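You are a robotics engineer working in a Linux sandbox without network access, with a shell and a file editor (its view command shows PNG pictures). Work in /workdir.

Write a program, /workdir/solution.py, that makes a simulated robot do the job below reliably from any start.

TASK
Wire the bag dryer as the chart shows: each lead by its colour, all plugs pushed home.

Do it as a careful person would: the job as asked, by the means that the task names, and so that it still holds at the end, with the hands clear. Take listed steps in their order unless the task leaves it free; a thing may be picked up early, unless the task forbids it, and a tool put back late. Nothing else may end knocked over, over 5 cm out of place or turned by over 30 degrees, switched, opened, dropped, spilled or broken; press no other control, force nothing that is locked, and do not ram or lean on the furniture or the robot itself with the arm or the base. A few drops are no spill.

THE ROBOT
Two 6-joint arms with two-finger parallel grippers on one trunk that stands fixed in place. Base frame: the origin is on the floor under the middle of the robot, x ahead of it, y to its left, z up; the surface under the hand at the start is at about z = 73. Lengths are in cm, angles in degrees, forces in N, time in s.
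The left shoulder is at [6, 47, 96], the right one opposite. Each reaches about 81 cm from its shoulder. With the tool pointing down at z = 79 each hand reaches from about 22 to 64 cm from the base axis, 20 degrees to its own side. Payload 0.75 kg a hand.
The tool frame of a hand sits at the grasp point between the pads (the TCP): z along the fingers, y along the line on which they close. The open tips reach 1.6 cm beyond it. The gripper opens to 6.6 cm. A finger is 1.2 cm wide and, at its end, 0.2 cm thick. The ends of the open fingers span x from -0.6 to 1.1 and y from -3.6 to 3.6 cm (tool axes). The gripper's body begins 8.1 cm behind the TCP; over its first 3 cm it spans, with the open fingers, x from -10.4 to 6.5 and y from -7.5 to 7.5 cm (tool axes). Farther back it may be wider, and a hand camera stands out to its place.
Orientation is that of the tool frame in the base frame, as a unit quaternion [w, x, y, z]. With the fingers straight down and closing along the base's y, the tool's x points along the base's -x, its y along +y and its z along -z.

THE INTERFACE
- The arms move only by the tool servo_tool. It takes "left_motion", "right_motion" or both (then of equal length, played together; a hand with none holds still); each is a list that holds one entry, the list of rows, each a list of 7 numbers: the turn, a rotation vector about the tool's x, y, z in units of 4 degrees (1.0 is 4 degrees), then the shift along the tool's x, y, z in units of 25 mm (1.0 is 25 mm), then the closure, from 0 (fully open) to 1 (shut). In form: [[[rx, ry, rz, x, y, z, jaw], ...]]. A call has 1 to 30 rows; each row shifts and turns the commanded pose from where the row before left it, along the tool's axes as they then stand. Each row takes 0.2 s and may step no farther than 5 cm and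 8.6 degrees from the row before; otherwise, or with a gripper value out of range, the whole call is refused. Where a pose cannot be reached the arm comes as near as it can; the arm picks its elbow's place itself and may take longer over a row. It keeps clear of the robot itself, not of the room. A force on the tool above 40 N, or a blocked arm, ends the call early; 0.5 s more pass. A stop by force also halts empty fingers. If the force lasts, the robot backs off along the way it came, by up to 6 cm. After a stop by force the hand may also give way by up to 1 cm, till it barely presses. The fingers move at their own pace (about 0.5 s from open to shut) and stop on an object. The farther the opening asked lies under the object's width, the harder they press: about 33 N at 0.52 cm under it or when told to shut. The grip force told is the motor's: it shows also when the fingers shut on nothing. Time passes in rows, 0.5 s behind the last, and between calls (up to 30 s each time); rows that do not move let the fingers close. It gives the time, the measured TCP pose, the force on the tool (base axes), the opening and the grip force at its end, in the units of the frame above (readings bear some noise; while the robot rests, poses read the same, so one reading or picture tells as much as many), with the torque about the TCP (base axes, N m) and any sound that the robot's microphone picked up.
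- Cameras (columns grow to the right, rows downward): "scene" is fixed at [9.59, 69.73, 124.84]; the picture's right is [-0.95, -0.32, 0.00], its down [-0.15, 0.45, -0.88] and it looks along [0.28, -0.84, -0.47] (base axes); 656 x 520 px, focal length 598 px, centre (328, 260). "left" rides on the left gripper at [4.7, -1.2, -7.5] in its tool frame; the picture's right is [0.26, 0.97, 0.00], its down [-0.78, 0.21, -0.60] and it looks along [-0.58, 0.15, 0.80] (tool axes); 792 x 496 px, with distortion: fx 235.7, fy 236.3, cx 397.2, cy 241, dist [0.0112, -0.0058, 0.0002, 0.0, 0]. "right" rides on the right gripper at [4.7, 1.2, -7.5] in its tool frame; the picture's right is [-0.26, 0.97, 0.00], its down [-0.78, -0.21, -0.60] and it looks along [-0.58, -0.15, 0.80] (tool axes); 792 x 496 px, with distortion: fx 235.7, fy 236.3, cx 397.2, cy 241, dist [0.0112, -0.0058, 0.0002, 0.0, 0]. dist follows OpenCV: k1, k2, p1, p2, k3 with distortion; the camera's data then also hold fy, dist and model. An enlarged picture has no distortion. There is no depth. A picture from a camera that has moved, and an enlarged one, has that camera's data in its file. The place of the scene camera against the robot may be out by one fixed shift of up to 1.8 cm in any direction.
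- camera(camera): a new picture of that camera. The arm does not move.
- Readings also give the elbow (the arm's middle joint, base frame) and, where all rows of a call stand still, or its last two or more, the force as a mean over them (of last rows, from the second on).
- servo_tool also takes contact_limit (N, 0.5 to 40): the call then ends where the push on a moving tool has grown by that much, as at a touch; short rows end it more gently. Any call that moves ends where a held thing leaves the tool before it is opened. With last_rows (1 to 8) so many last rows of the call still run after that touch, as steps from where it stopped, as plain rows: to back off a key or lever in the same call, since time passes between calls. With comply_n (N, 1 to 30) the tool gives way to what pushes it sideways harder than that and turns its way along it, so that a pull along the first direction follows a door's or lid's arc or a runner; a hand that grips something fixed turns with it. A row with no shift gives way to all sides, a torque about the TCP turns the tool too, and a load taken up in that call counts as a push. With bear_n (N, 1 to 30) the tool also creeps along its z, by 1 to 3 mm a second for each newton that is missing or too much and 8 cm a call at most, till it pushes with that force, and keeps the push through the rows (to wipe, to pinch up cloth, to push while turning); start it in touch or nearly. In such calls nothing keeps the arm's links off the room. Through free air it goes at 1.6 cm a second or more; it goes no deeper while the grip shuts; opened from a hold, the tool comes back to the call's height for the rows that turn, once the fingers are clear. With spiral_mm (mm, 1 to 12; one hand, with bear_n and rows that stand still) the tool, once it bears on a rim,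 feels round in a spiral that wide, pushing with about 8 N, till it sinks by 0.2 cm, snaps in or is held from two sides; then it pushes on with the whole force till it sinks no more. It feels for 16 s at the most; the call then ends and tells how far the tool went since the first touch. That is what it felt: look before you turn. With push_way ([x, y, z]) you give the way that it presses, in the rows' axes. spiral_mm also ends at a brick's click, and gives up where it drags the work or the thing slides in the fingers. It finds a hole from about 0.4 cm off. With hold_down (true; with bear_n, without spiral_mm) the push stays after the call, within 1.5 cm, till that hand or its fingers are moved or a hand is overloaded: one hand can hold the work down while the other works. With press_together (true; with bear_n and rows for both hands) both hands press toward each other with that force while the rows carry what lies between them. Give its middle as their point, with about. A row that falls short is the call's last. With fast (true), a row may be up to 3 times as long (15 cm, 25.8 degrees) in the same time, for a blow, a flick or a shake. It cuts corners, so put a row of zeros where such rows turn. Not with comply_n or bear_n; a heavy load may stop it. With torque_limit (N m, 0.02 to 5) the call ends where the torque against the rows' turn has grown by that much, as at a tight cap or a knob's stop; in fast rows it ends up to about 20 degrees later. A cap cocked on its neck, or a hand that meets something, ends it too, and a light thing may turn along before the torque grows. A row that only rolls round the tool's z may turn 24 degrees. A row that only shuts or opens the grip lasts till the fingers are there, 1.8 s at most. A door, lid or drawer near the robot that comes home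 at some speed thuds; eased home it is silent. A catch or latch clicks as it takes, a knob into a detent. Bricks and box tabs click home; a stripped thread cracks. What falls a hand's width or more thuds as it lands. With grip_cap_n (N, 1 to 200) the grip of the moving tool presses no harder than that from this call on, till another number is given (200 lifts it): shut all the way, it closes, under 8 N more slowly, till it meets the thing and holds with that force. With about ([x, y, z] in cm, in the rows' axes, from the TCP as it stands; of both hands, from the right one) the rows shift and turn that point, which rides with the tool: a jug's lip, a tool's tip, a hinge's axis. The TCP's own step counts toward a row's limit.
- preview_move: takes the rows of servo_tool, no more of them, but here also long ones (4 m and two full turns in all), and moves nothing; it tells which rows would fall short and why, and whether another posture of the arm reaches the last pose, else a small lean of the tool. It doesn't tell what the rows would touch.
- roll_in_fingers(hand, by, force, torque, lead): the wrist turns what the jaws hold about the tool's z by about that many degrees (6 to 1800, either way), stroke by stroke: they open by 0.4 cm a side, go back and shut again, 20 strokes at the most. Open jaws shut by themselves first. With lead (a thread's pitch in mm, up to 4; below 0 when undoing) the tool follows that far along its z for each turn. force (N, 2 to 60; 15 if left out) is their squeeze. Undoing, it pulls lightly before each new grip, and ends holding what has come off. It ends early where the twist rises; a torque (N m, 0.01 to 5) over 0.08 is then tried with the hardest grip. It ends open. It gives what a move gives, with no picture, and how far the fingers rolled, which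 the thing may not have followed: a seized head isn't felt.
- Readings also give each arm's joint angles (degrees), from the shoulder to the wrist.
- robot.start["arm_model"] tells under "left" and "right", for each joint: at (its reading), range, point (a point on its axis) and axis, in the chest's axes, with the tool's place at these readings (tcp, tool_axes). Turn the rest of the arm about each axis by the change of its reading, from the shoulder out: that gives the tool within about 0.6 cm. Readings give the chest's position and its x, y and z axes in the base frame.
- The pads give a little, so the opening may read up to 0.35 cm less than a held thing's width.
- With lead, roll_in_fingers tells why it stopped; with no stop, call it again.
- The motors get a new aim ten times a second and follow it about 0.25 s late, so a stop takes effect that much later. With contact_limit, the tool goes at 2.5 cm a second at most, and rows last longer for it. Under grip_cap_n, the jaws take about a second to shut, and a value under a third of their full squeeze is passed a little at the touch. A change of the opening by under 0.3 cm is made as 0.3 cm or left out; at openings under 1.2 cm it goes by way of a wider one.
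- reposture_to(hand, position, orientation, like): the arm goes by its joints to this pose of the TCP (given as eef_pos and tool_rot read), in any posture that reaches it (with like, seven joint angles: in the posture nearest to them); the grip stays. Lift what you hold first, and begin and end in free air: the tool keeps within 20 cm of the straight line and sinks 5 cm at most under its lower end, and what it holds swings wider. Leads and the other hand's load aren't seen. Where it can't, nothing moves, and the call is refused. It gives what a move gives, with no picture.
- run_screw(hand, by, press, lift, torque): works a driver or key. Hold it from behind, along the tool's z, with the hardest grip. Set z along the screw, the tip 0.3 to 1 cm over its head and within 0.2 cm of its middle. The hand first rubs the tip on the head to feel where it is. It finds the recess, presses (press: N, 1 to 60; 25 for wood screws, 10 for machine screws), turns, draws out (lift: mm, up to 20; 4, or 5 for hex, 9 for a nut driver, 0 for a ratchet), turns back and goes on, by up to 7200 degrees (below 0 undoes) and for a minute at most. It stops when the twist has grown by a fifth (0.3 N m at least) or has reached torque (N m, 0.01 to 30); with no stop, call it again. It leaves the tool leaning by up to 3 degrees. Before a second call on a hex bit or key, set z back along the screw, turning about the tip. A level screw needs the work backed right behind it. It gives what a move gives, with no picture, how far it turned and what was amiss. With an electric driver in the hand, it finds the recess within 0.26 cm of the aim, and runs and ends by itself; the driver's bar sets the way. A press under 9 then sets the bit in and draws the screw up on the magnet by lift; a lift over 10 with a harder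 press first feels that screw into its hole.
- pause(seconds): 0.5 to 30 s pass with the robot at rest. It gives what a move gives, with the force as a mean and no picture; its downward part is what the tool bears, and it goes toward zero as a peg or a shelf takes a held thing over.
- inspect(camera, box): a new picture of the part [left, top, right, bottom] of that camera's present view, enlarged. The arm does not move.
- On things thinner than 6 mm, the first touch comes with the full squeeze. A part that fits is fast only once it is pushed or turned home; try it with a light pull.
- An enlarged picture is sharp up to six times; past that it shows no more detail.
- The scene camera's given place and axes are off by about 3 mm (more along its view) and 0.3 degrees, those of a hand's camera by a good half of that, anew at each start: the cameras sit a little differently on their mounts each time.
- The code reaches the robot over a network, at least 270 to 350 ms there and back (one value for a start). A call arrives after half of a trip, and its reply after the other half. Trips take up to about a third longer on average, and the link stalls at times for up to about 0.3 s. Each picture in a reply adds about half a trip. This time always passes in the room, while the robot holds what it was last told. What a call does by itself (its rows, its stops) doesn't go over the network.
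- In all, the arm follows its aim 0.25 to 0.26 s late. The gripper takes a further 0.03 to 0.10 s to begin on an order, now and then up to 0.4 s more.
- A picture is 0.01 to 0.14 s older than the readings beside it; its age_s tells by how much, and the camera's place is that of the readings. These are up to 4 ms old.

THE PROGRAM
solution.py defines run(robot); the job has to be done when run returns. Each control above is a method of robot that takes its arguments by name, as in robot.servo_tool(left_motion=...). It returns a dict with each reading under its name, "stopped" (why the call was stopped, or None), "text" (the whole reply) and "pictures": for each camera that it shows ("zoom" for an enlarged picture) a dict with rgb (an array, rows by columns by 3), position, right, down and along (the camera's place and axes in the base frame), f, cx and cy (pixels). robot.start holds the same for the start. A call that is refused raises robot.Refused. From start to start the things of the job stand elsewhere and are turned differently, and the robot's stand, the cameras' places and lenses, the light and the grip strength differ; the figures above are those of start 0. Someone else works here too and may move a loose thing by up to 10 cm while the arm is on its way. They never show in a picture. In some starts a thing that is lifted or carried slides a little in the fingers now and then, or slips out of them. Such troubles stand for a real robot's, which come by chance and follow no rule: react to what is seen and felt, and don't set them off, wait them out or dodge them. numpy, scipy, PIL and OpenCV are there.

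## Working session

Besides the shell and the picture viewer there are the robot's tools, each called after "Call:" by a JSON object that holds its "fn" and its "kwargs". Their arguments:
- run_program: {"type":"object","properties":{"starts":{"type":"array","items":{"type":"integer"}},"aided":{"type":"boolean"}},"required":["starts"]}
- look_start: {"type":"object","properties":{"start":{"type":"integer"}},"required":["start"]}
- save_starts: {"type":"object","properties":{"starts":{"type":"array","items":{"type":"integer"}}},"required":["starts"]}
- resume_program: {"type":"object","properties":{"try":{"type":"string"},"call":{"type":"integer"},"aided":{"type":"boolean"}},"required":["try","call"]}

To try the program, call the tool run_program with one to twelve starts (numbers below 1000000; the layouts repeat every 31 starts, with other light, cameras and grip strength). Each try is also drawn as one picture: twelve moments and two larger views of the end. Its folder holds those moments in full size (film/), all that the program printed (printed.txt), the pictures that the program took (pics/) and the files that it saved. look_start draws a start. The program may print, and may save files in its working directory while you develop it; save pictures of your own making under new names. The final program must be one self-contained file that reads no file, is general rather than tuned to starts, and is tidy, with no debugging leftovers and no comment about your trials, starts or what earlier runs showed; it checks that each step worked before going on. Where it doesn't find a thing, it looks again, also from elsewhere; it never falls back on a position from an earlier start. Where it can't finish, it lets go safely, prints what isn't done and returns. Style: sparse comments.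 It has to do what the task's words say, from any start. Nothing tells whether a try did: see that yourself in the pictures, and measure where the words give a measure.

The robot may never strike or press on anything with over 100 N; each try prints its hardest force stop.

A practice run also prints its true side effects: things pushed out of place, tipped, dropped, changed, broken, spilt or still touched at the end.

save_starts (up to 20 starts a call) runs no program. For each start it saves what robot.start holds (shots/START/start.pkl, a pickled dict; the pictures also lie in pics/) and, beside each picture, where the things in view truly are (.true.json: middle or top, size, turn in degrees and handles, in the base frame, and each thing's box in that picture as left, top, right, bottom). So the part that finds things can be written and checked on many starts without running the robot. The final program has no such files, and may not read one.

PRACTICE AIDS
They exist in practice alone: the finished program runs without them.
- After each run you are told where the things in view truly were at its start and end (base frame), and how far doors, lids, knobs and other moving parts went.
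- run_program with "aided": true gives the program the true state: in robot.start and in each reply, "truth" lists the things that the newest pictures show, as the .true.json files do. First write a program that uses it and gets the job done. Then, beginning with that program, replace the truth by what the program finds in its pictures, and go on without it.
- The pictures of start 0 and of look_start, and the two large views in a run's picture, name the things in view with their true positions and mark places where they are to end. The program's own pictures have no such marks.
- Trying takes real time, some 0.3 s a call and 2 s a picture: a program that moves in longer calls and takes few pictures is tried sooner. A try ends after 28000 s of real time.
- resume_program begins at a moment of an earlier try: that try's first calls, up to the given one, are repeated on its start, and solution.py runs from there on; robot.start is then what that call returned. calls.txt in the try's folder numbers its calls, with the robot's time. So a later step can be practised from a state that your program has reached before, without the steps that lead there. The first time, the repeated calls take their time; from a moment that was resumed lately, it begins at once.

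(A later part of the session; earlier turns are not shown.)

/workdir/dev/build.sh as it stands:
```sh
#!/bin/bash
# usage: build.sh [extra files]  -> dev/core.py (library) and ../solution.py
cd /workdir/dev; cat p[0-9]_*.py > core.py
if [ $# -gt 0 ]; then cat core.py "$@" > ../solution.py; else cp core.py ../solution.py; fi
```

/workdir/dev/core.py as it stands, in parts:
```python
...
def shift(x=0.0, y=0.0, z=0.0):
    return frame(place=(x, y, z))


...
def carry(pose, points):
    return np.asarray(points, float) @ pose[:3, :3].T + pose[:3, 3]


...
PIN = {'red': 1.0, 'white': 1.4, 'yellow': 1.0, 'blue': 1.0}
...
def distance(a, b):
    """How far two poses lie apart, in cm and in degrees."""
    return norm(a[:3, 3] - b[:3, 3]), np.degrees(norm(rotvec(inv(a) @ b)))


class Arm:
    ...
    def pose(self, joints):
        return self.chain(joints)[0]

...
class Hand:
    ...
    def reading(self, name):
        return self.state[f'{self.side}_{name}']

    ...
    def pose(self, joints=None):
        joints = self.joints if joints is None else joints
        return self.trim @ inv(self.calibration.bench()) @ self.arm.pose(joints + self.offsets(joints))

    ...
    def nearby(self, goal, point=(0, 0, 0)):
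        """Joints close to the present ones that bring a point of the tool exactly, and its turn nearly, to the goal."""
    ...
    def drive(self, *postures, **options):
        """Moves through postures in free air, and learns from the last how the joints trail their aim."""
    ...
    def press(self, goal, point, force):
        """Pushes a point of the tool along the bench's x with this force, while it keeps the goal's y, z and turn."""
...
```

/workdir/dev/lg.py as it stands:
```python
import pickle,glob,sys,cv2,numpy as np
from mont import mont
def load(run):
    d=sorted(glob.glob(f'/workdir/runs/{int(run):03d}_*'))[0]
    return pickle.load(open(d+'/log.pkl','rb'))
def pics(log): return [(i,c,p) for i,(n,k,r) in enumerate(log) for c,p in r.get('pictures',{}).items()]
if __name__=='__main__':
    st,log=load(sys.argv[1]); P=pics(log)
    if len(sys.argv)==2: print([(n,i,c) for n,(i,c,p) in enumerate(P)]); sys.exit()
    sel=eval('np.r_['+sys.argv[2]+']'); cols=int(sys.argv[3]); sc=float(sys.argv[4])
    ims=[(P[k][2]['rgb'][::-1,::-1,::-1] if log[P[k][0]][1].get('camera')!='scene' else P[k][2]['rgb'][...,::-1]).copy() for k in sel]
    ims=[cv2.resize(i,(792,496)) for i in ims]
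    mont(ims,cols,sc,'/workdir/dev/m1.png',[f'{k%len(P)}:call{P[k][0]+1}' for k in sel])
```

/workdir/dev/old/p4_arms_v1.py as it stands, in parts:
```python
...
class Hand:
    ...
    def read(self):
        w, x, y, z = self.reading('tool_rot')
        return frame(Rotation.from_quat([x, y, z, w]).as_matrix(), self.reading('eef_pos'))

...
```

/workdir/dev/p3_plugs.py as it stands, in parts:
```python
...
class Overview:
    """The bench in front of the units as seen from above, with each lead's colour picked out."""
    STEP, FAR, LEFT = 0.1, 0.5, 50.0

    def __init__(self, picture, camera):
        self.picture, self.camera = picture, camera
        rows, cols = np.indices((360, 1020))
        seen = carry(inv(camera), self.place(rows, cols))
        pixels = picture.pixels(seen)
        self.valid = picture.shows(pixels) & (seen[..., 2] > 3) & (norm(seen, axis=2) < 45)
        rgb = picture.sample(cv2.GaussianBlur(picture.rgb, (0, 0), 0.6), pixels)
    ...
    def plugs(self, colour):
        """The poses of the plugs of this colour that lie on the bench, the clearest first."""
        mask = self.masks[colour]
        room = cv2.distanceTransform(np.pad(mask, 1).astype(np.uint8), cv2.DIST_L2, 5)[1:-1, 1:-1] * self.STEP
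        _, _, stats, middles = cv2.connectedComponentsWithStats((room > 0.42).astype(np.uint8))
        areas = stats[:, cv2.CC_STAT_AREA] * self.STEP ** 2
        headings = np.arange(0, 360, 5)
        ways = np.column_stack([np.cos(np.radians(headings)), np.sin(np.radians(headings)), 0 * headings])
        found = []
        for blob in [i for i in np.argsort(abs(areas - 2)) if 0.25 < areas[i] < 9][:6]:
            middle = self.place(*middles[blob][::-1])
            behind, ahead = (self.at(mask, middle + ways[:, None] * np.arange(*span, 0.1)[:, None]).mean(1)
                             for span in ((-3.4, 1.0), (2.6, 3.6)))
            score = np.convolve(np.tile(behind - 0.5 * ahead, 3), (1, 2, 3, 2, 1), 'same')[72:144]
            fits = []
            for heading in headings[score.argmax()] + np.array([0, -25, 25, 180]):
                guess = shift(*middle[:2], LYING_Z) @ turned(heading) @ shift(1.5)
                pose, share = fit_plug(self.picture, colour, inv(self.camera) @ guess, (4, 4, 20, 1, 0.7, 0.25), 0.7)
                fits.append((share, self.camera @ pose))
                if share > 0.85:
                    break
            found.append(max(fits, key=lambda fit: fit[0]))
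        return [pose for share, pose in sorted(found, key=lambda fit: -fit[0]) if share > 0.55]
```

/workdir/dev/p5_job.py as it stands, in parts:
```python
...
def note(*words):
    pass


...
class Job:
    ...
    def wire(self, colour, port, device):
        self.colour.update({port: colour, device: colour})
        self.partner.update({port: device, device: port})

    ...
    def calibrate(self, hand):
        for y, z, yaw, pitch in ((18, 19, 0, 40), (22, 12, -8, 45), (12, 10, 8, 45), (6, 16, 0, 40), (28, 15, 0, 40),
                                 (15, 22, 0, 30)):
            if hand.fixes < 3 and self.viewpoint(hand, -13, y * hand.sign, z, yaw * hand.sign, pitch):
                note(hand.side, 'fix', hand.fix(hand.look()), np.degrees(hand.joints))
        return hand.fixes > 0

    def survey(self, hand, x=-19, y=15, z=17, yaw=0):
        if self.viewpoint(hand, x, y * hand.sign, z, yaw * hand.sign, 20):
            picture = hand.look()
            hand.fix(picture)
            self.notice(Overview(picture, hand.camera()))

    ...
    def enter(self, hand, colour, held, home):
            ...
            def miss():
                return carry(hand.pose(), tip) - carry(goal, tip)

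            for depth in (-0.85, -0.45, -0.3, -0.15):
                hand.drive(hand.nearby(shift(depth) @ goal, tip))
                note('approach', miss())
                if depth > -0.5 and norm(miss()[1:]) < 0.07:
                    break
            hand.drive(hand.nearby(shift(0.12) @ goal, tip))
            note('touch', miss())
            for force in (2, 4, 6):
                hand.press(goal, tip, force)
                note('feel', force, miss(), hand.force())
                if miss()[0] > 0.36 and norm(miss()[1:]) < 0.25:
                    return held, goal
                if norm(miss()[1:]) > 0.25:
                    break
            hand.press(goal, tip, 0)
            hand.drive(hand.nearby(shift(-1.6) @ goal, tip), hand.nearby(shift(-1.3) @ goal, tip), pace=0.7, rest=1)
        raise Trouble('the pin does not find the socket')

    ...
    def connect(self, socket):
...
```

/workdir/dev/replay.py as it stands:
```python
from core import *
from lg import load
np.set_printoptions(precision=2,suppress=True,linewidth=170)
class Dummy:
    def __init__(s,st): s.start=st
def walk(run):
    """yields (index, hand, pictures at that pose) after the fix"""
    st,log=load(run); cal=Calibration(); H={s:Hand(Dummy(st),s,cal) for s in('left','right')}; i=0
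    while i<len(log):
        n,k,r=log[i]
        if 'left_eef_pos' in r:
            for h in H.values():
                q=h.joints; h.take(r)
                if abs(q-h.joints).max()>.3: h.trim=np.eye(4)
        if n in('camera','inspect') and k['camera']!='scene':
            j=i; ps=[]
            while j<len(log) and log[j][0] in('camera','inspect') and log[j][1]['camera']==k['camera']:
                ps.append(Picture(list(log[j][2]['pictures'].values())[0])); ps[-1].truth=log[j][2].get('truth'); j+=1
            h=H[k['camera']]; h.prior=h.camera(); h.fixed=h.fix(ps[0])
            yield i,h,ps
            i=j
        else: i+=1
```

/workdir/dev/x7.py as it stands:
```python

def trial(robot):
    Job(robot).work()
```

View /workdir/dev/m1.png

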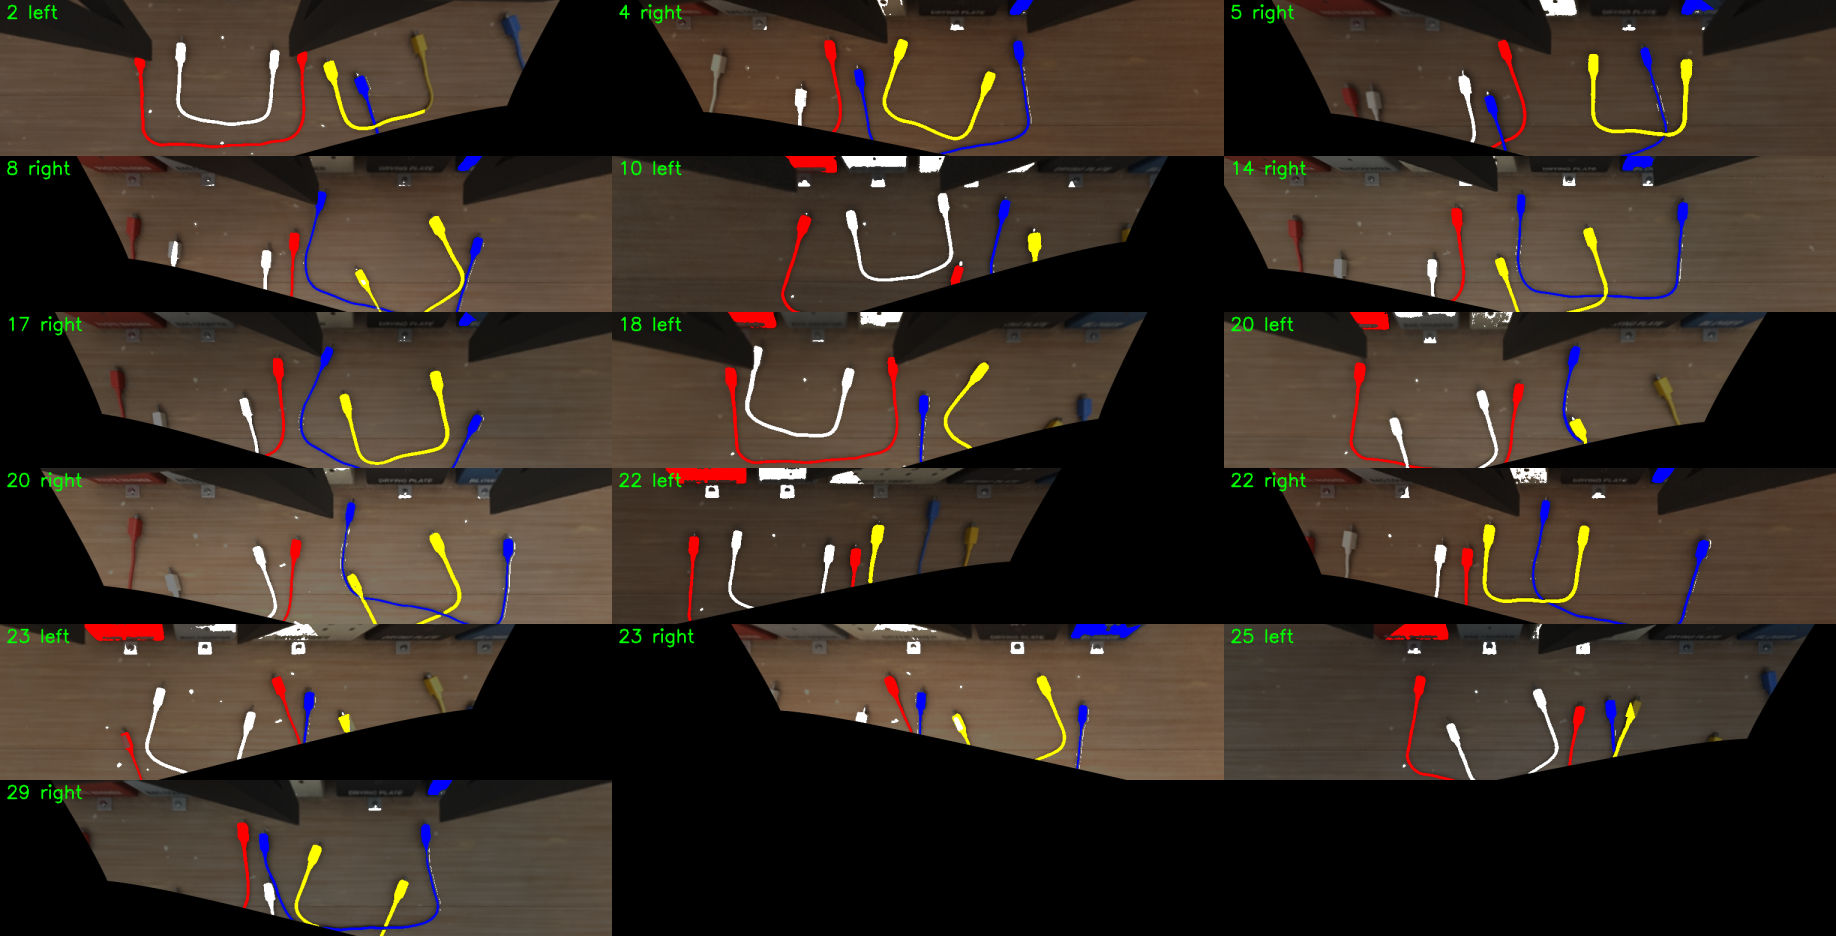

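```bash
cd /workdir/dev && python3 - <<'E'
s=open('p3_plugs.py').read()
s=s.replace("STEP, FAR, LEFT = 0.1, 0.5, 50.0","STEP, FAR, LEFT = 0.1, -0.6, 50.0")
s=s.replace("if 0.25 < areas[i] < 9][:6]:","if 0.25 < areas[i] < 9 and middles[i, 1] * self.STEP > 1.2][:6]:")
open('p3_plugs.py','w').write(s)
E
./build.sh d_log.py x7.py
```

```text
(no output)
```

Call:
{"fn": "run_program", "kwargs": {"starts": [0], "aided": true}}

```text
start 0: the program ran to its end; ended at 551 s after 392 calls; force stops 0; side effects: none; picture: runs/014_start0/film.png
truly, at the start (base frame, cm): red lead middle [24.5, 15.0, 73.2]; red plug middle [36.0, 1.5, 73.6], turned -90.0 degrees; red plug middle [35.8, 28.5, 73.6], turned -90.0 degrees; white lead middle [28.7, 13.1, 73.3]; white plug middle [37.6, 5.9, 73.6], turned -86.0 degrees; white plug middle [36.6, 21.4, 73.6], turned -86.0 degrees; yellow lead middle [32.6, -15.2, 73.3]; yellow plug middle [42.4, -9.4, 73.6], turned -102.0 degrees; yellow plug middle [39.1, -24.5, 73.6], turned -102.0 degrees; blue lead middle [26.8, -17.8, 73.2]; blue plug middle [37.7, -4.0, 73.6], turned -88.0 degrees; blue plug middle [38.5, -31.0, 73.6], turned -88.0 degrees; wiring chart middle [70.4, -0.6, 86.3], turned -88.0 degrees
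truly, at the end (base frame, cm): red lead middle [34.8, 17.4, 74.6]; red plug middle [46.5, 6.0, 77.1], turned -90.0 degrees; red plug middle [46.5, 28.5, 77.2], turned -91.0 degrees; white lead middle [38.4, 8.9, 75.6]; white plug middle [46.7, 2.0, 77.2], turned -90.0 degrees; white plug middle [46.8, 15.8, 77.2], turned -90.0 degrees; yellow lead middle [38.4, -9.8, 75.9]; yellow plug middle [46.5, -2.0, 77.2], turned -90.0 degrees; yellow plug middle [46.5, -17.5, 77.2], turned -90.0 degrees; blue lead middle [35.2, -18.7, 74.7]; blue plug middle [46.5, -6.0, 77.3], turned -90.0 degrees; blue plug middle [46.6, -31.0, 77.2], turned -90.0 degrees
([-4.42, -9.7 ,  0.32]), -31)
[322] seen blue ('4', array([ -8.09, -12.37,   0.36]), -10)
[322] === next 3 []
[322] plan 1.04 right 1 25.0 0.0
[325] measure True [-4.55 -9.76  0.46] [-32.56  -0.42   0.06] 0.99
[325] room 3.5
[327] down [-0.05  0.03  0.09] [-1.72 -2.19  1.2 ]
[331] measure True [-2.07 -2.09  3.79] [-0.56  3.05 -0.61] 0.62
[332] approach [-0.83 -0.09 -0.14]
[333] approach [-0.51 -0.04  0.03]
[334] touch [ 0.09 -0.04 -0.08]
[335] feel 2 [ 0.35 -0.03 -0.08] [-0.5  0.1 -1.6]
[336] feel 4 [ 0.43 -0.01 -0.05] [-4.51 -1.46 -1.5 ]
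[337] push 6 [ 0.55  0.02 -0.02] 0.53 [-7.92 -1.93 -1.8 ]
[338] push 9 [ 0.76  0.06 -0.03] 0.48 [-11.82  -2.2   -0.2 ]
[339] push 12 [ 0.83  0.06 -0.07] 0.47 [-15.02  -2.67  -1.2 ]
[340] push 15 [ 0.89  0.08 -0.05] 0.51 [-17.54  -4.45  -3.5 ]
[341] push 18 [ 1.03  0.1  -0.05] 0.38 [-19.25  -5.64  -4.3 ]
[342] !! None ['heard: snap']
[342] push 21 [ 1.16  0.09 -0.06] 0.22 [-20.47  -8.63  -5.6 ]
[347] measure True [-0.01 -1.98  4.01] [ 0.86 -0.3   1.11] 0.89
[347] RESULT 3 True 0.09
[350] seen blue ('4', array([ -4.9 , -10.11,   0.39]), -16)
[350] === next 4 []
[350] plan 0.94 right 1 25.0 0.0
[353] measure True [ -4.94 -10.05   0.49] [-13.97  -6.36   0.51] 1.0
[353] room 3.8
[355] down [ 0.02 -0.   -0.06] [0.01 0.7  2.  ]
[359] measure True [-2.55 -6.1   3.84] [-0.34 -7.28  0.33] 0.59
[360] approach [-1.06  0.25  0.05]
[361] approach [-0.41 -0.16 -0.12]
[362] approach [-0.29 -0.08 -0.05]
[363] approach [-0.2   0.08 -0.09]
[364] touch [ 0.08  0.03 -0.03]
[365] feel 2 [ 0.09  0.03 -0.03] [-2.92 -2.08  1.1 ]
[366] feel 4 [ 0.21  0.03 -0.01] [-5.21 -1.56 -0.2 ]
[367] feel 6 [ 0.34  0.06 -0.01] [-6.11 -0.75 -0.5 ]
[371] measure True [-2.27 -6.05  3.94] [-0.    0.4  -0.29] 0.57
[372] approach [-0.85  0.02  0.15]
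[373] approach [-0.5  -0.1   0.01]
[374] approach [-0.34  0.12 -0.06]
[375] approach [-0.06 -0.05  0.03]
[376] touch [0.08 0.03 0.12]
[377] feel 2 [0.25 0.02 0.1 ] [-2.81 -1.38  2.4 ]
[378] feel 4 [0.35 0.04 0.1 ] [-7.53 -3.04  1.6 ]
[379] feel 6 [0.46 0.06 0.1 ] [-7.93 -3.33  3.2 ]
[380] push 6 [ 0.48 -0.    0.  ] 0.16 [-9.03 -3.32  1.8 ]
[381] push 9 [ 0.57 -0.   -0.01] 0.12 [-9.61 -1.62  0.8 ]
[382] push 12 [ 0.76  0.02 -0.01] 0.57 [-9.79  0.78  0.1 ]
[383] !! None ['heard: snap']
[383] push 15 [ 1.    0.04 -0.03] 0.36 [-17.21  -0.65  -1.2 ]
[388] measure True [ 0.14 -6.02  3.92] [ 0.24 -0.36 -1.24] 0.78
[388] RESULT 4 True -0.06
[392] DONE ['1', '2', '3', '4', 'bag counter', 'blower', 'drying plate', 'paste warmer']
```

```bash
cd /workdir && cp solution.py dev/old/sol_run14.py; cat runs/014_start0/printed.txt | cut -c1-200
```

```text
[3] left fix True [ 58.18   7.9  117.92 -52.31  43.7   94.2 ]
[5] left fix True [ 55.82   9.95 137.35 -88.86  31.52 129.92]
[7] left fix True [ 66.61  29.09 110.18 -61.02  49.99 121.6 ]
[11] right fix True [ 59.39   7.76 117.99 -52.23  44.08  93.48]
[13] right fix True [ 55.39  10.44 135.27 -88.33  32.97 128.27]
[15] right fix True [ 66.26  29.52 108.59 -62.51  51.88 121.68]
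[19] seen red ('1', array([-10.63,   1.59,   0.47]), 0) ('paste warmer', array([-10.73,  28.46,   0.43]), 0)
[19] seen white ('2', array([-9.16,  5.95,  0.39]), 3) ('bag counter', array([-10.07,  21.54,   0.32]), 6)
[19] seen yellow ('drying plate', array([-4.18, -9.75,  0.35]), -14)
[19] seen blue ('4', array([-8.89, -3.8 ,  0.48]), 2)
[22] seen red ('1', array([-10.64,   1.51,   0.5 ]), 0)
[22] seen white ('2', array([-9.1 ,  6.1 ,  0.36]), 4)
[22] seen yellow ('drying plate', array([ -7.49, -24.96,   0.33]), -14) ('3', array([-4.08, -9.46,  0.31]), -9)
[22] seen blue ('blower', array([ -8.08, -30.84,   0.43]), 3) ('4', array([-8.91, -3.93,  0.5 ]), 1)
[22] === next bag counter []
[22] plan 0.66 left 1 25.0 0.0
[26] measure True [-10.2   21.37   0.47] [ 3.66 -0.69  0.25] 0.99
[26] room 6.0
[28] down [ 0.07 -0.09 -0.06] [-1.81 -0.37  3.  ]
[32] measure True [-2.7  16.13  3.7 ] [ 0.92  2.1  -0.  ] 0.48
[33] approach [-0.86  0.11 -0.12]
[34] approach [-0.5  -0.01 -0.11]
[35] approach [-0.32 -0.01  0.03]
[36] touch [ 0.17  0.02 -0.02]
[37] feel 2 [ 0.2  -0.   -0.06] [-2.9   0.04 -0.6 ]
[38] feel 4 [ 0.23 -0.   -0.07] [-3.79  0.55 -1.  ]
[39] feel 6 [ 0.24 -0.01 -0.07] [-5.31 -0.63 -1.6 ]
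[43] measure True [-2.76 15.83  4.1 ] [ 0.15  2.34 -0.15] 0.48
[44] approach [-0.86  0.07 -0.05]
[45] approach [-0.51 -0.02  0.02]
[46] touch [0.13 0.05 0.03]
[47] feel 2 [ 0.19  0.   -0.01] [-2.6   0.33 -0.1 ]
[48] feel 4 [ 0.28 -0.01 -0.05] [-4.1   0.25 -1.1 ]
[49] feel 6 [ 0.35 -0.02 -0.03] [-5.    0.17 -2.  ]
[53] measure True [-2.7  15.77  4.1 ] [-0.45  1.61  0.19] 0.54
[54] approach [-0.83  0.11 -0.05]
[55] approach [-0.44 -0.03 -0.02]
[56] touch [ 0.01 -0.05  0.01]
[57] feel 2 [ 0.15 -0.09 -0.  ] [-1.99  0.93  0.1 ]
[58] feel 4 [ 0.24 -0.03 -0.07] [-3.78  1.45 -1.5 ]
[59] feel 6 [ 0.34 -0.02 -0.06] [-4.71 -0.94 -2.1 ]
[63] measure True [-2.69 15.67  4.07] [-0.37 -0.15 -0.35] 0.58
[64] approach [-0.69  0.22 -0.02]
[65] approach [-0.46 -0.02  0.03]
[66] touch [-0.02 -0.04  0.01]
[67] feel 2 [0.1  0.02 0.02] [-3.18  1.94  1.9 ]
[68] feel 4 [ 0.37 -0.02  0.14] [-4.69  0.86  2.  ]
[69] push 6 [ 0.5  -0.01 -0.  ] 0.2 [-8.07  2.6   1.5 ]
[70] push 9 [ 0.77 -0.01  0.01] 0.44 [-8.89  0.81 -1.1 ]
[71] push 12 [ 0.94 -0.    0.01] 0.39 [-14.38   1.88   0.4 ]
[72] push 15 [ 0.98 -0.01  0.02] 0.29 [-15.09   1.09  -1.3 ]
[73] push 18 [ 1.03 -0.02  0.01] 0.43 [-20.29   0.56  -0.2 ]
[74] push 21 [ 1.25 -0.04  0.05] 0.66 [-19.3   -0.15  -3.7 ]
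[75] !! None ['heard: snap']
[75] push 24 [ 1.47 -0.03  0.02] 0.35 [-24.17   2.51  -2.8 ]
[80] measure True [ 0.03 15.76  4.01] [-0.13  0.02 -0.83] 0.99
[80] RESULT bag counter True 0.05
[83] seen red ('1', array([-10.6 ,   1.57,   0.46]), 1) ('paste warmer', array([-10.71,  28.48,   0.42]), 0)
[83] seen white ('2', array([-9.16,  5.93,  0.39]), 10)
[83] seen yellow ('3', array([-4.17, -9.75,  0.36]), -14)
[83] seen blue ('4', array([-8.89, -3.83,  0.49]), 2)
[83] === next drying plate []
[83] plan 0.66 right 1 25.0 0.0
[87] measure False [ -7.56 -24.89   0.35] [-12.32  -0.92  -0.19] 1.0
[87] room 5.16
[91] down [0.05 0.18 0.06] [-0.5   0.21  1.3 ]
[95] measure True [ -2.3  -17.51   3.9 ] [-0.01  0.63 -0.23] 0.69
[96] approach [-0.92 -0.03 -0.13]
[97] approach [-0.41 -0.13  0.  ]
[98] approach [-0.26 -0.05 -0.01]
[99] touch [ 0.11  0.03 -0.06]
[100] feel 2 [ 0.2   0.03 -0.08] [-3.21 -1.07 -0.9 ]
[101] feel 4 [ 0.23  0.04 -0.08] [-3.71 -0.56 -0.8 ]
[102] feel 6 [ 0.27  0.05 -0.06] [-5.3  -0.04 -3.7 ]
[106] measure True [ -2.15 -17.4    4.18] [0.08 2.92 0.04] 0.71
[107] approach [-0.94 -0.09 -0.16]
[108] approach [-0.47 -0.03 -0.05]
[109] touch [ 0.08 -0.02  0.01]
[110] feel 2 [ 0.17 -0.01  0.02] [-2.4   0.23 -0.7 ]
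[111] feel 4 [ 0.21 -0.02  0.02] [-3.59  0.74 -1.2 ]
[112] feel 6 [0.31 0.01 0.  ] [-5.49  1.16 -2.3 ]
[116] measure True [ -2.26 -17.53   3.94] [ 0.12 -0.17  0.1 ] 0.73
[117] approach [-0.84  0.03  0.06]
[118] approach [-0.5   0.05 -0.01]
[119] touch [ 0.1   0.03 -0.05]
[120] feel 2 [ 0.14  0.03 -0.04] [-3.81 -0.76 -1.4 ]
[121] feel 4 [ 0.17  0.05 -0.06] [-3.1  -0.27 -2.6 ]
[122] feel 6 [ 0.28  0.05 -0.05] [-4.89  1.15 -3.  ]
[126] measure True [ -2.2  -17.47   4.22] [-0.17 -0.86 -0.03] 0.7
[127] approach [-0.95  0.03  0.07]
[128] approach [-0.45 -0.12 -0.08]
[129] approach [-0.3   0.02  0.04]
[130] touch [ 0.17  0.03 -0.04]
[131] feel 2 [ 0.23  0.02 -0.05] [-5.4  -0.24 -0.4 ]
[132] feel 4 [ 0.31  0.02 -0.07] [-5.91 -1.14  0.7 ]
[133] feel 6 [ 0.35  0.03 -0.07] [-7.1  -0.42 -3.4 ]
[137] measure True [ -2.27 -17.41   4.07] [-0.24  4.54 -0.59] 0.65
[138] approach [-0.86 -0.06 -0.02]
[139] approach [-0.45 -0.    0.04]
[140] touch [ 0.08  0.09 -0.05]
[141] feel 2 [ 0.31 -0.1  -0.03] [-2.11 -0.68 -0.8 ]
[142] feel 4 [ 0.35 -0.09 -0.04] [-6.31 -1.03  1.5 ]
[143] feel 6 [ 0.45 -0.07 -0.06] [-7.52 -2.22  0.6 ]
[144] push 6 [ 0.47 -0.    0.  ] 0.08 [-8.01 -1.31  0.  ]
[145] push 9 [0.57 0.01 0.  ] 0.27 [-11.72  -1.98  -0.1 ]
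[146] push 12 [0.75 0.01 0.01] 0.51 [-11.69   1.02  -0.8 ]
[147] !! None ['heard: snap']
[147] push 15 [ 1.    0.01 -0.  ] 0.52 [-12.38   1.83  -3.  ]
[152] measure True [ -0.03 -17.48   4.02] [ 0.34 -0.1   1.66] 1.0
[152] RESULT drying plate True 0.11
[155] seen red ('1', array([-10.65,   1.51,   0.46]), 0)
[155] seen white ('2', array([-9.2 ,  6.01,  0.39]), 11)
[155] seen yellow ('3', array([-4.42, -9.72,  0.32]), -31)
[155] seen blue ('blower', array([ -8.11, -30.86,   0.43]), 2) ('4', array([-8.9 , -3.93,  0.43]), 1)
[155] === next paste warmer []
[155] plan 0.37 left 1 25.0 0.0
[159] measure True [-10.77  28.45   0.45] [ 0.37 -0.4  -0.52] 0.96
[159] room 14.6
[161] down [ 0.06 -0.16 -0.01] [-4.17  2.94  6.9 ]
[165] measure True [-2.44 28.65  3.74] [1.65 0.53 0.79] 0.55
[166] approach [-0.92 -0.05  0.01]
[167] approach [-0.55 -0.01 -0.1 ]
[168] approach [-0.29 -0.13  0.03]
[169] approach [-0.18 -0.03  0.02]
[170] touch [ 0.13 -0.01  0.01]
[171] feel 2 [ 0.28 -0.01  0.01] [-2.79  0.63  0.1 ]
[172] feel 4 [ 0.37 -0.02  0.  ] [-5.59  0.75  2.3 ]
[173] push 6 [ 0.49  0.03 -0.01] 0.25 [-9.09  1.19  1.6 ]
[174] push 9 [ 0.51  0.   -0.  ] 0.22 [-10.3   0.4   0.3]
[175] push 12 [ 0.61 -0.01  0.  ] 0.31 [-11.29   0.91  -2.1 ]
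[176] push 15 [ 0.75 -0.01  0.02] 0.31 [-13.7    0.03  -1.2 ]
[177] !! None ['heard: snap']
[177] push 18 [0.96 0.02 0.  ] 0.21 [-13.71  -0.77  -4.7 ]
[182] measure True [-0.02 28.45  3.98] [-0.49  0.08 -0.08] 0.87
[182] RESULT paste warmer True 0.1
[185] seen red ('1', array([-10.61,   1.56,   0.45]), 0)
[185] seen white ('2', array([-9.19,  5.93,  0.41]), 10)
[185] seen yellow ('3', array([-4.49, -9.83,  0.39]), -34)
[185] seen blue ('4', array([-8.89, -3.83,  0.49]), 2)
[185] === next blower []
[185] plan 0.37 right 1 30.0 0.0
[189] measure False [ -8.03 -30.9    0.37] [ 1.68 -0.18  0.57] 0.99
[189] room 15.9
[191] down [-0.08  0.12 -0.  ] [-1.3  -0.49  1.4 ]
[195] measure True [ -2.43 -31.22   3.93] [ 0.21  0.92 -0.04] 0.55
[196] approach [-0.99 -0.04 -0.06]
[197] approach [-0.57 -0.14 -0.02]
[198] approach [-0.18 -0.13 -0.08]
[199] approach [-0.15  0.04  0.25]
[200] touch [ 0.06  0.12 -0.13]
[201] feel 2 [ 0.29  0.01 -0.01] [-0.89  0.91 -4.5 ]
[202] feel 4 [ 0.38  0.   -0.01] [-3.9   0.03 -0.7 ]
[203] push 6 [ 0.54  0.03 -0.01] 0.15 [-7.5   0.07  0.9 ]
[204] push 9 [ 0.66  0.04 -0.03] 0.23 [-11.01  -1.6    1.8 ]
[205] push 12 [ 0.77  0.04 -0.05] 0.4 [-14.8    0.53  -0.5 ]
[206] push 15 [ 0.89  0.04 -0.04] 0.19 [-14.1    0.42  -2.6 ]
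[207] !! None ['heard: snap']
[207] push 18 [ 1.11  0.06 -0.02] 0.35 [-14.99   0.73  -4.  ]
[212] measure True [  0.07 -30.96   3.97] [-0.19  0.06  0.07] 0.8
[212] RESULT blower True 0.01
[215] seen red ('1', array([-10.68,   1.45,   0.48]), 0)
[215] seen white ('2', array([-9.2 ,  6.  ,  0.39]), 11)
[215] seen yellow ('3', array([-4.42, -9.7 ,  0.35]), -30)
[215] seen blue ('4', array([-8.88, -3.92,  0.41]), 1)
[215] === next 2 ['1']
[215] free -2.65 [-9.   10.45  0.47]
[215] plan 0.8 left 1 25.0 0.0
[219] measure True [-10.61   1.53   0.43] [-0.16 -0.61 -0.76] 0.99
[224] down [-0.   -0.14  0.09] [ 0.49 -0.7  -0.4 ]
[233] seen red ('1', array([-8.9 , 10.22,  0.33]), 7)
[233] seen white ('2', array([-9.16,  5.92,  0.37]), 10)
[233] seen yellow ('3', array([-4.47, -9.84,  0.38]), -33)
[233] seen blue ('4', array([-8.88, -3.83,  0.49]), 2)
[233] === next 2 []
[233] plan 1.01 left 1 25.0 0.0
[236] measure False [-9.15  5.99  0.36] [10.67 -0.25 -0.06] 0.98
[236] room 3.36
[238] down [-0.01  0.16  0.04] [-1.88  2.12  0.6 ]
[242] measure True [-2.55  1.83  3.79] [ 0.01  1.08 -0.16] 0.51
[243] approach [-0.83 -0.15  0.08]
[244] approach [-0.55  0.02 -0.11]
[245] approach [-0.22 -0.18  0.28]
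[246] approach [-0.17  0.05 -0.08]
[247] touch [ 0.    0.21 -0.27]
[248] feel 2 [ 0.04  0.19 -0.24] [-5.46  4.05  0.4 ]
[252] measure True [-2.67  2.17  3.86] [0.18 0.53 0.31] 0.51
[253] approach [-0.88 -0.05 -0.04]
[254] approach [-0.52 -0.04  0.01]
[255] touch [ 0.17  0.04 -0.01]
[256] feel 2 [0.31 0.01 0.09] [-4.47  3.24 -0.2 ]
[257] feel 4 [0.38 0.03 0.1 ] [-5.69  1.45 -0.2 ]
[258] push 6 [ 0.44 -0.02  0.  ] 0.38 [-7.69  0.77 -0.9 ]
[259] push 9 [ 0.56 -0.    0.03] 0.18 [-8.   -0.23 -0.3 ]
[260] push 12 [0.8  0.01 0.03] 0.69 [-10.6    0.09  -2.8 ]
[261] push 15 [ 0.92 -0.01  0.03] 0.24 [-15.07   2.93  -1.6 ]
[262] push 18 [ 0.94 -0.02  0.03] 0.17 [-17.46   4.75  -3.6 ]
[263] push 21 [ 1.05 -0.05  0.05] 0.37 [-20.84   7.28   0.1 ]
[264] push 24 [ 1.06 -0.05  0.03] 0.51 [-27.07  14.44  -2.2 ]
[265] push 27 [ 1.07 -0.07  0.04] 0.51 [-25.81  10.83  -1.2 ]
[266] push 30 [ 1.09 -0.13  0.  ] 0.5 [-27.49  12.74   0.2 ]
[267] !! None ['heard: snap']
[271] measure True [-0.07  1.99  4.01] [ 0.4   0.09 -0.86] 1.0
[271] RESULT 2 True 0.15
[274] seen red ('1', array([-3.61,  8.48,  0.41]), 25)
[274] seen yellow ('3', array([-4.5 , -9.82,  0.39]), -34)
[274] seen blue ('4', array([-8.9 , -3.79,  0.49]), 2)
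[274] === next 1 []
[274] plan 0.91 left 1 25.0 0.0
[277] measure True [-3.62  8.5   0.37] [22.48 -4.71 -0.97] 0.98
[277] room 5.98
[282] down [ 0.02 -0.04  0.1 ] [-0.49  0.8   3.2 ]
[286] measure True [-2.38  6.36  3.49] [ 0.93 -5.76 -0.24] 0.6
[287] approach [-1.03 -0.07 -0.19]
[288] approach [-0.57  0.14 -0.07]
[289] approach [-0.27  0.08 -0.  ]
[290] approach [-0.18 -0.07  0.06]
[291] touch [ 0.04  0.01 -0.1 ]
[292] feel 2 [ 0.19  0.04 -0.05] [-3.49  1.53 -1.7 ]
[293] feel 4 [ 0.31  0.03 -0.07] [-5.19  1.65 -2.3 ]
[294] feel 6 [ 0.47  0.   -0.06] [-6.68  2.26 -1.  ]
[295] push 6 [0.51 0.   0.  ] 0.07 [-7.38  2.77  0.2 ]
[296] push 9 [0.63 0.   0.01] 0.19 [-10.98   2.6    0.6 ]
[297] push 12 [0.83 0.02 0.02] 0.15 [-11.    0.2  -1.9]
[298] !! None ['heard: snap']
[298] push 15 [1.06 0.01 0.03] 0.1 [-16.09   1.04   0.2 ]
[303] measure True [-0.01  6.    3.95] [0.09 0.79 1.04] 0.83
[303] RESULT 1 True 0.09
[306] seen yellow ('3', array([-4.47, -9.86,  0.37]), -34)
[306] seen blue ('4', array([-8.87, -3.83,  0.49]), 2)
[306] === next 3 ['4']
[306] free -2.4 [ -8.   -12.08   0.47]
[306] plan 0.78 right 1 25.0 0.0
[310] measure True [-8.85 -3.9   0.44] [ 1.6  -1.31  0.46] 0.99
[313] down [-0.02 -0.04  0.08] [-0.63 -2.89  2.1 ]
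[322] seen yellow ('3', array([-4.42, -9.7 ,  0.32]), -31)
[322] seen blue ('4', array([ -8.09, -12.37,   0.36]), -10)
[322] === next 3 []
[322] plan 1.04 right 1 25.0 0.0
[325] measure True [-4.55 -9.76  0.46] [-32.56  -0.42   0.06] 0.99
[325] room 3.5
[327] down [-0.05  0.03  0.09] [-1.72 -2.19  1.2 ]
[331] measure True [-2.07 -2.09  3.79] [-0.56  3.05 -0.61] 0.62
[332] approach [-0.83 -0.09 -0.14]
[333] approach [-0.51 -0.04  0.03]
[334] touch [ 0.09 -0.04 -0.08]
[335] feel 2 [ 0.35 -0.03 -0.08] [-0.5  0.1 -1.6]
[336] feel 4 [ 0.43 -0.01 -0.05] [-4.51 -1.46 -1.5 ]
[337] push 6 [ 0.55  0.02 -0.02] 0.53 [-7.92 -1.93 -1.8 ]
[338] push 9 [ 0.76  0.06 -0.03] 0.48 [-11.82  -2.2   -0.2 ]
[339] push 12 [ 0.83  0.06 -0.07] 0.47 [-15.02  -2.67  -1.2 ]
[340] push 15 [ 0.89  0.08 -0.05] 0.51 [-17.54  -4.45  -3.5 ]
[341] push 18 [ 1.03  0.1  -0.05] 0.38 [-19.25  -5.64  -4.3 ]
[342] !! None ['heard: snap']
[342] push 21 [ 1.16  0.09 -0.06] 0.22 [-20.47  -8.63  -5.6 ]
[347] measure True [-0.01 -1.98  4.01] [ 0.86 -0.3   1.11] 0.89
[347] RESULT 3 True 0.09
[350] seen blue ('4', array([ -4.9 , -10.11,   0.39]), -16)
[350] === next 4 []
[350] plan 0.94 right 1 25.0 0.0
[353] measure True [ -4.94 -10.05   0.49] [-13.97  -6.36   0.51] 1.0
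[353] room 3.8
[355] down [ 0.02 -0.   -0.06] [0.01 0.7  2.  ]
[359] measure True [-2.55 -6.1   3.84] [-0.34 -7.28  0.33] 0.59
[360] approach [-1.06  0.25  0.05]
[361] approach [-0.41 -0.16 -0.12]
[362] approach [-0.29 -0.08 -0.05]
[363] approach [-0.2   0.08 -0.09]
[364] touch [ 0.08  0.03 -0.03]
[365] feel 2 [ 0.09  0.03 -0.03] [-2.92 -2.08  1.1 ]
[366] feel 4 [ 0.21  0.03 -0.01] [-5.21 -1.56 -0.2 ]
[367] feel 6 [ 0.34  0.06 -0.01] [-6.11 -0.75 -0.5 ]
[371] measure True [-2.27 -6.05  3.94] [-0.    0.4  -0.29] 0.57
[372] approach [-0.85  0.02  0.15]
[373] approach [-0.5  -0.1   0.01]
[374] approach [-0.34  0.12 -0.06]
[375] approach [-0.06 -0.05  0.03]
[376] touch [0.08 0.03 0.12]
[377] feel 2 [0.25 0.02 0.1 ] [-2.81 -1.38  2.4 ]
[378] feel 4 [0.35 0.04 0.1 ] [-7.53 -3.04  1.6 ]
[379] feel 6 [0.46 0.06 0.1 ] [-7.93 -3.33  3.2 ]
[380] push 6 [ 0.48 -0.    0.  ] 0.16 [-9.03 -3.32  1.8 ]
[381] push 9 [ 0.57 -0.   -0.01] 0.12 [-9.61 -1.62  0.8 ]
[382] push 12 [ 0.76  0.02 -0.01] 0.57 [-9.79  0.78  0.1 ]
[383] !! None ['heard: snap']
[383] push 15 [ 1.    0.04 -0.03] 0.36 [-17.21  -0.65  -1.2 ]
[388] measure True [ 0.14 -6.02  3.92] [ 0.24 -0.36 -1.24] 0.78
[388] RESULT 4 True -0.06
[392] DONE ['1', '2', '3', '4', 'bag counter', 'blower', 'drying plate', 'paste warmer']
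```

View /workdir/runs/014_start0/film.png

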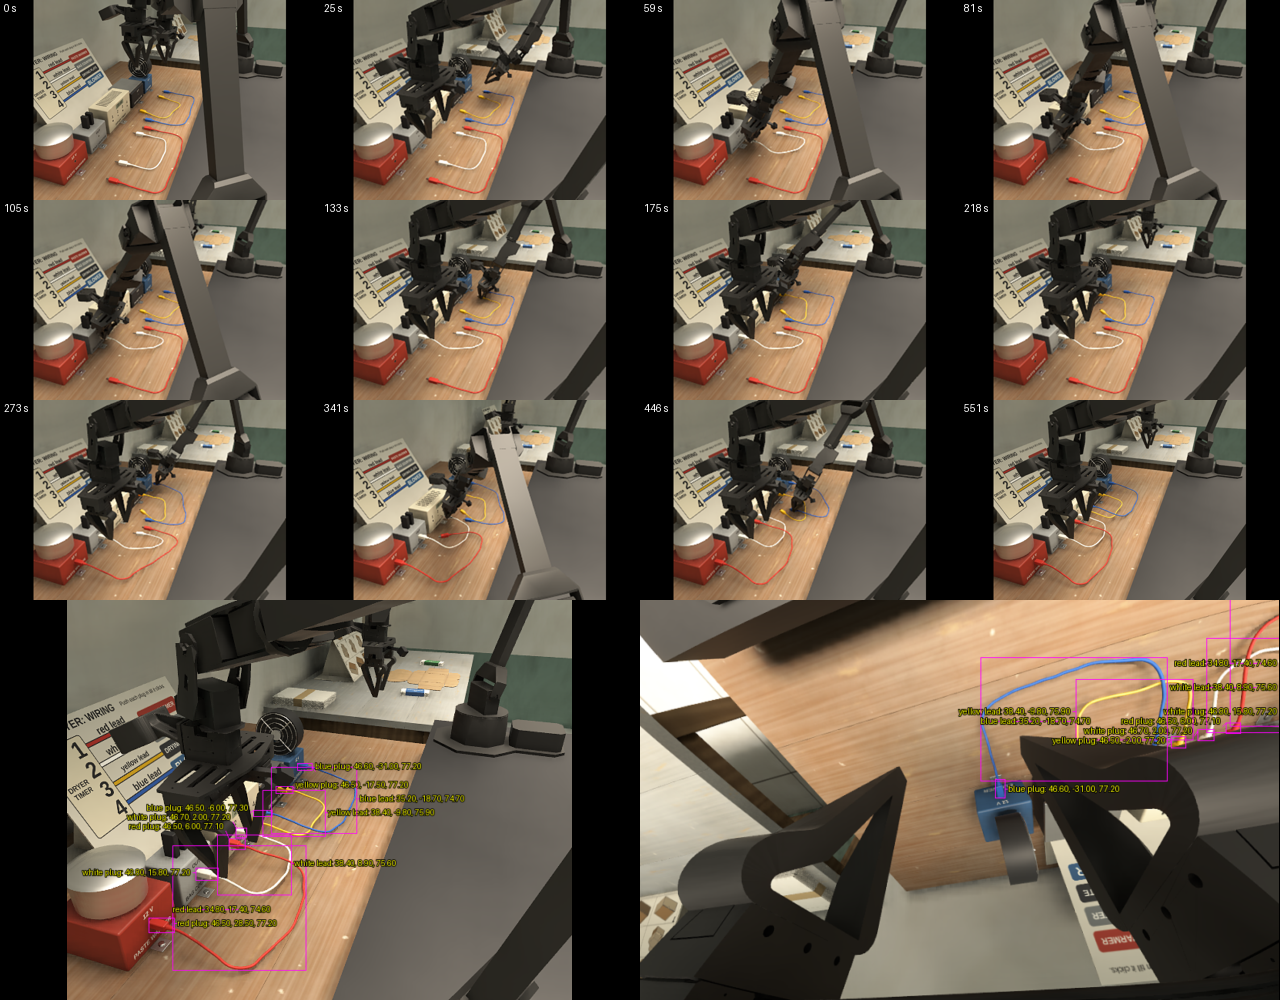

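```bash
cd /workdir && ls -la --time-style=full-iso runs/014_start0 | head -20; ls -la --time-style=full-iso runs/014_start0/pics | awk '{print $7,$9}' | sed -n '4,8p;$p'; ls -la --time-style=full-iso dev/p3_plugs.py; sed -n '255,272p' runs/014_start0/calls.txt | cut -c1-200
cd dev; python3 - <<'E'
from replay import *
st,log=load(14)
for i in range(256,269):
    n,k,r=log[i]
    print(i+1,r.get('t'),r['left_joint angles'],r['left_eef_pos'],r['left_force'],r['left_wrist_torque'],r['left_grip_width'],r['left_grasp_force'],len(k['left_motion'][0]))
E
grep -h "blocked" -B3 -A3 ../runs/011*/printed.txt ../runs/012*/printed.txt | cut -c1-220 | head -40
```

```text
total 107720
drwxr-xr-x  4 agent agent      4096 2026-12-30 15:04:06.725287862 +0000 .
drwxr-xr-x 14 agent agent      4096 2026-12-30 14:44:46.485245456 +0000 ..
-rw-r--r--  1 agent agent      8520 1970-01-01 00:00:00.000000000 +0000 calls.txt
drwxr-xr-x  2 agent agent      4096 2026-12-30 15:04:06.637287858 +0000 film
-rw-r--r--  1 agent agent   1392784 1970-01-01 00:00:00.000000000 +0000 film.png
-rw-r--r--  1 agent agent 108790507 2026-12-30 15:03:42.853286989 +0000 log.pkl
drwxr-xr-x  2 agent agent     12288 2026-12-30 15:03:40.492687699 +0000 pics
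-rw-r--r--  1 agent agent     13999 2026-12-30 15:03:42.721286984 +0000 printed.txt
-rw-r--r--  1 agent agent     60898 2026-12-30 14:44:46.497245456 +0000 solution.py
00:00:00.000000000 000_left.json
00:00:00.000000000 000_left.png
00:00:00.000000000 000_right.json
00:00:00.000000000 000_right.png
00:00:00.000000000 000_scene.json
00:00:00.000000000 437_right.png
-rw-r--r-- 1 agent agent 9334 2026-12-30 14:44:30.854602822 +0000 dev/p3_plugs.py
255 355.2 s servo_tool
256 356.7 s servo_tool
257 358.1 s servo_tool
258 359.6 s servo_tool
259 361.2 s servo_tool
260 362.8 s servo_tool
261 364.3 s servo_tool
262 365.5 s servo_tool
263 366.8 s servo_tool
264 368.0 s servo_tool
265 369.4 s servo_tool
266 370.7 s servo_tool
267 373.9 s servo_tool
268 375.2 s servo_tool
269 377.2 s servo_tool
270 377.5 s camera
271 378.0 s inspect
272 379.6 s servo_tool
257 358.1 [54.5, 52.1, 0.0, 63.4, -21.6, 53.1, 67.4] [44.95, 2.54, 78.21] [-5.7, 1.4, -0.2] [0.04, 0.02, -0.01] 1.18 32.8 3
258 359.6 [54.4, 52.2, 0.0, 63.1, -21.4, 53.3, 66.8] [45.02, 2.53, 78.22] [-7.7, 0.7, -0.9] [-0.08, 0.03, -0.1] 1.18 32.9 3
259 361.2 [54.3, 52.3, 0.0, 62.9, -21.4, 53.3, 66.9] [45.14, 2.54, 78.24] [-8.0, -0.3, -0.3] [-0.08, 0.12, -0.1] 1.18 33.0 4
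260 362.8 [54.1, 52.5, 0.0, 62.7, -21.5, 53.2, 66.2] [45.38, 2.58, 78.24] [-10.6, 0.0, -2.8] [-0.09, 0.16, -0.15] 1.18 33.0 4
261 364.3 [54.0, 52.7, 0.0, 62.2, -21.4, 53.4, 66.4] [45.5, 2.54, 78.24] [-15.1, 2.8, -1.6] [-0.06, 0.12, -0.1] 1.18 33.6 3
262 365.5 [54.0, 52.8, 0.0, 62.0, -21.2, 53.5, 66.3] [45.52, 2.53, 78.25] [-17.5, 4.6, -3.6] [-0.04, 0.17, -0.03] 1.18 33.2 2
263 366.8 [53.9, 53.0, 0.0, 61.5, -21.1, 53.8, 66.7] [45.63, 2.47, 78.26] [-20.9, 7.1, 0.1] [0.19, 0.21, 0.17] 1.18 32.6 2
264 368.0 [53.9, 53.3, 0.0, 61.0, -20.9, 54.3, 66.5] [45.64, 2.45, 78.26] [-27.2, 14.2, -2.2] [0.09, 0.22, 0.11] 1.18 32.7 2
265 369.4 [53.9, 53.3, 0.0, 60.9, -20.9, 54.3, 66.5] [45.65, 2.43, 78.26] [-25.9, 10.6, -1.2] [0.12, 0.39, 0.26] 1.18 32.3 3
266 370.7 [53.9, 53.3, 0.0, 61.0, -21.0, 54.0, 66.6] [45.67, 2.38, 78.22] [-27.6, 12.5, 0.2] [0.19, 0.38, 0.4] 1.18 33.5 2
267 373.9 [53.7, 53.3, 0.0, 61.2, -21.4, 53.6, 66.3] [45.96, 2.5, 78.17] [5.0, -4.5, -1.7] [0.03, 0.01, -0.03] 1.18 33.0 12
268 375.2 [53.9, 53.3, 0.0, 61.2, -21.4, 53.7, 66.5] [45.81, 2.44, 78.19] [1.2, -1.8, -1.0] [-0.05, -0.03, -0.03] 2.48 0.1 1
269 377.2 [55.0, 48.4, 0.0, 63.0, -20.9, 56.8, 66.0] [44.57, 2.23, 81.98] [3.6, -3.5, -1.2] [-0.09, 0.02, -0.03] 2.48 0.0 6
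[48] press 14 [ 1.08 -0.02  0.01] [-0.16  0.01 -0.05] [-11.62  -0.09  -0.6 ] [-5.05 -0.39 -0.24 -2.01 -0.59  0.77] [-0.04 -0.59  0.09 -0.34 -0.31  0.12]
[49] press 16 [ 1.08 -0.02  0.01] [-0.18 -0.3  -0.11] [-17.72   2.18  -0.7 ] [-5.94 -0.12 -0.84 -2.43 -0.58  0.77] [-0.04 -0.59  0.09 -0.34 -0.31  0.12]
[50] press 18 [ 1.1  -0.02  0.01] [-0.13 -0.33 -0.14] [-20.06   1.28   0.4 ] [-6.61 -0.2  -0.87 -2.89 -0.66  0.77] [-0.04 -0.59  0.09 -0.34 -0.31  0.12]
[51] !! stopped in row 3 (left hand): the arm was blocked; the commanded pose is now the measured one ['stops so far: 1', 'stopped in row 3 (left hand): the arm was blocked; the commanded pose is now the measured one']
[51] press 20 [ 1.07 -0.02 -0.03] [-0.08 -0.34  0.01] [-1.52  1.97  5.3 ] [-0.04 -0.59  0.09 -0.34 -0.31  0.12] [-0.04 -0.59  0.09 -0.34 -0.31  0.12]
[53] measure True [0.09 6.   3.98] [-0.35  1.62 -0.17] 0.63
[53] looked [ 1.05 -0.01 -0.03] [-0.14 -0.36  0.04] [-1.5   1.98  5.3 ] [-0.04 -0.59  0.09 -0.34 -0.31  0.12] [-0.04 -0.59  0.09 -0.34 -0.31  0.12]
```

```bash
cd /workdir/dev && df -h /workdir | tail -1; du -sh ../runs
cat > x8.py <<'E'

class Stop(Exception): pass
class Test(Job):
    def push_home(self, hand, colour, held):
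        global WAIST_TORQUE
        pin = PIN[colour]
        goal, tip = hand.pose(), carry(held, (pin, 0, 0))
        def show(*w):
            note(*w, carry(hand.pose(), tip) - (0, *carry(goal, tip)[1:]), distance(goal, hand.pose())[1], hand.force(), hand.reading('wrist_torque'), 'lag', np.degrees(hand.aim - hand.joints))
        for force in (6, 9, 12):
            hand.press(goal, tip, force); show('push', force)
        note('MARK')
        experiment(self, hand, goal, tip, show)
        raise Stop

def experiment(job, hand, goal, tip, show):
    global WAIST_TORQUE
    WAIST_TORQUE = 5000
    for force in (14, 15, 16, 17, 18, 19, 20):
        stopped = hand.press(goal, tip, force); show('push', force)
        if stopped: break

def trial(robot):
    job = Test(robot)
    job.calibrate(job.hands[0])
    job.wire('white', '2', 'bag counter')
    job.survey(job.hands[0])
    try: job.connect('2')
    except Stop: pass
E
python3 - <<'E'
s=open('p5_job.py').read()
a=s.index("            for force in (2, 4, 6):"); b=s.index("            hand.press(goal, tip, 0)\n            hand.drive(hand.nearby(shift(-1.6)")
s=s[:a]+"""            for force in (3, 6, 9, 12):
                if norm(miss()[1:]) > 0.25:
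                    break
                hand.press(goal, tip, force)
                note('feel', force, miss(), hand.force())
                if miss()[0] > 0.42 and norm(miss()[1:]) < 0.25:
                    return held, goal
"""+s[b:]
open('p5_job.py','w').write(s)
E
./build.sh d_log.py x8.py
```

```text
/dev/vda        252G  2.4G   79G   3% /
647M	../runs
```

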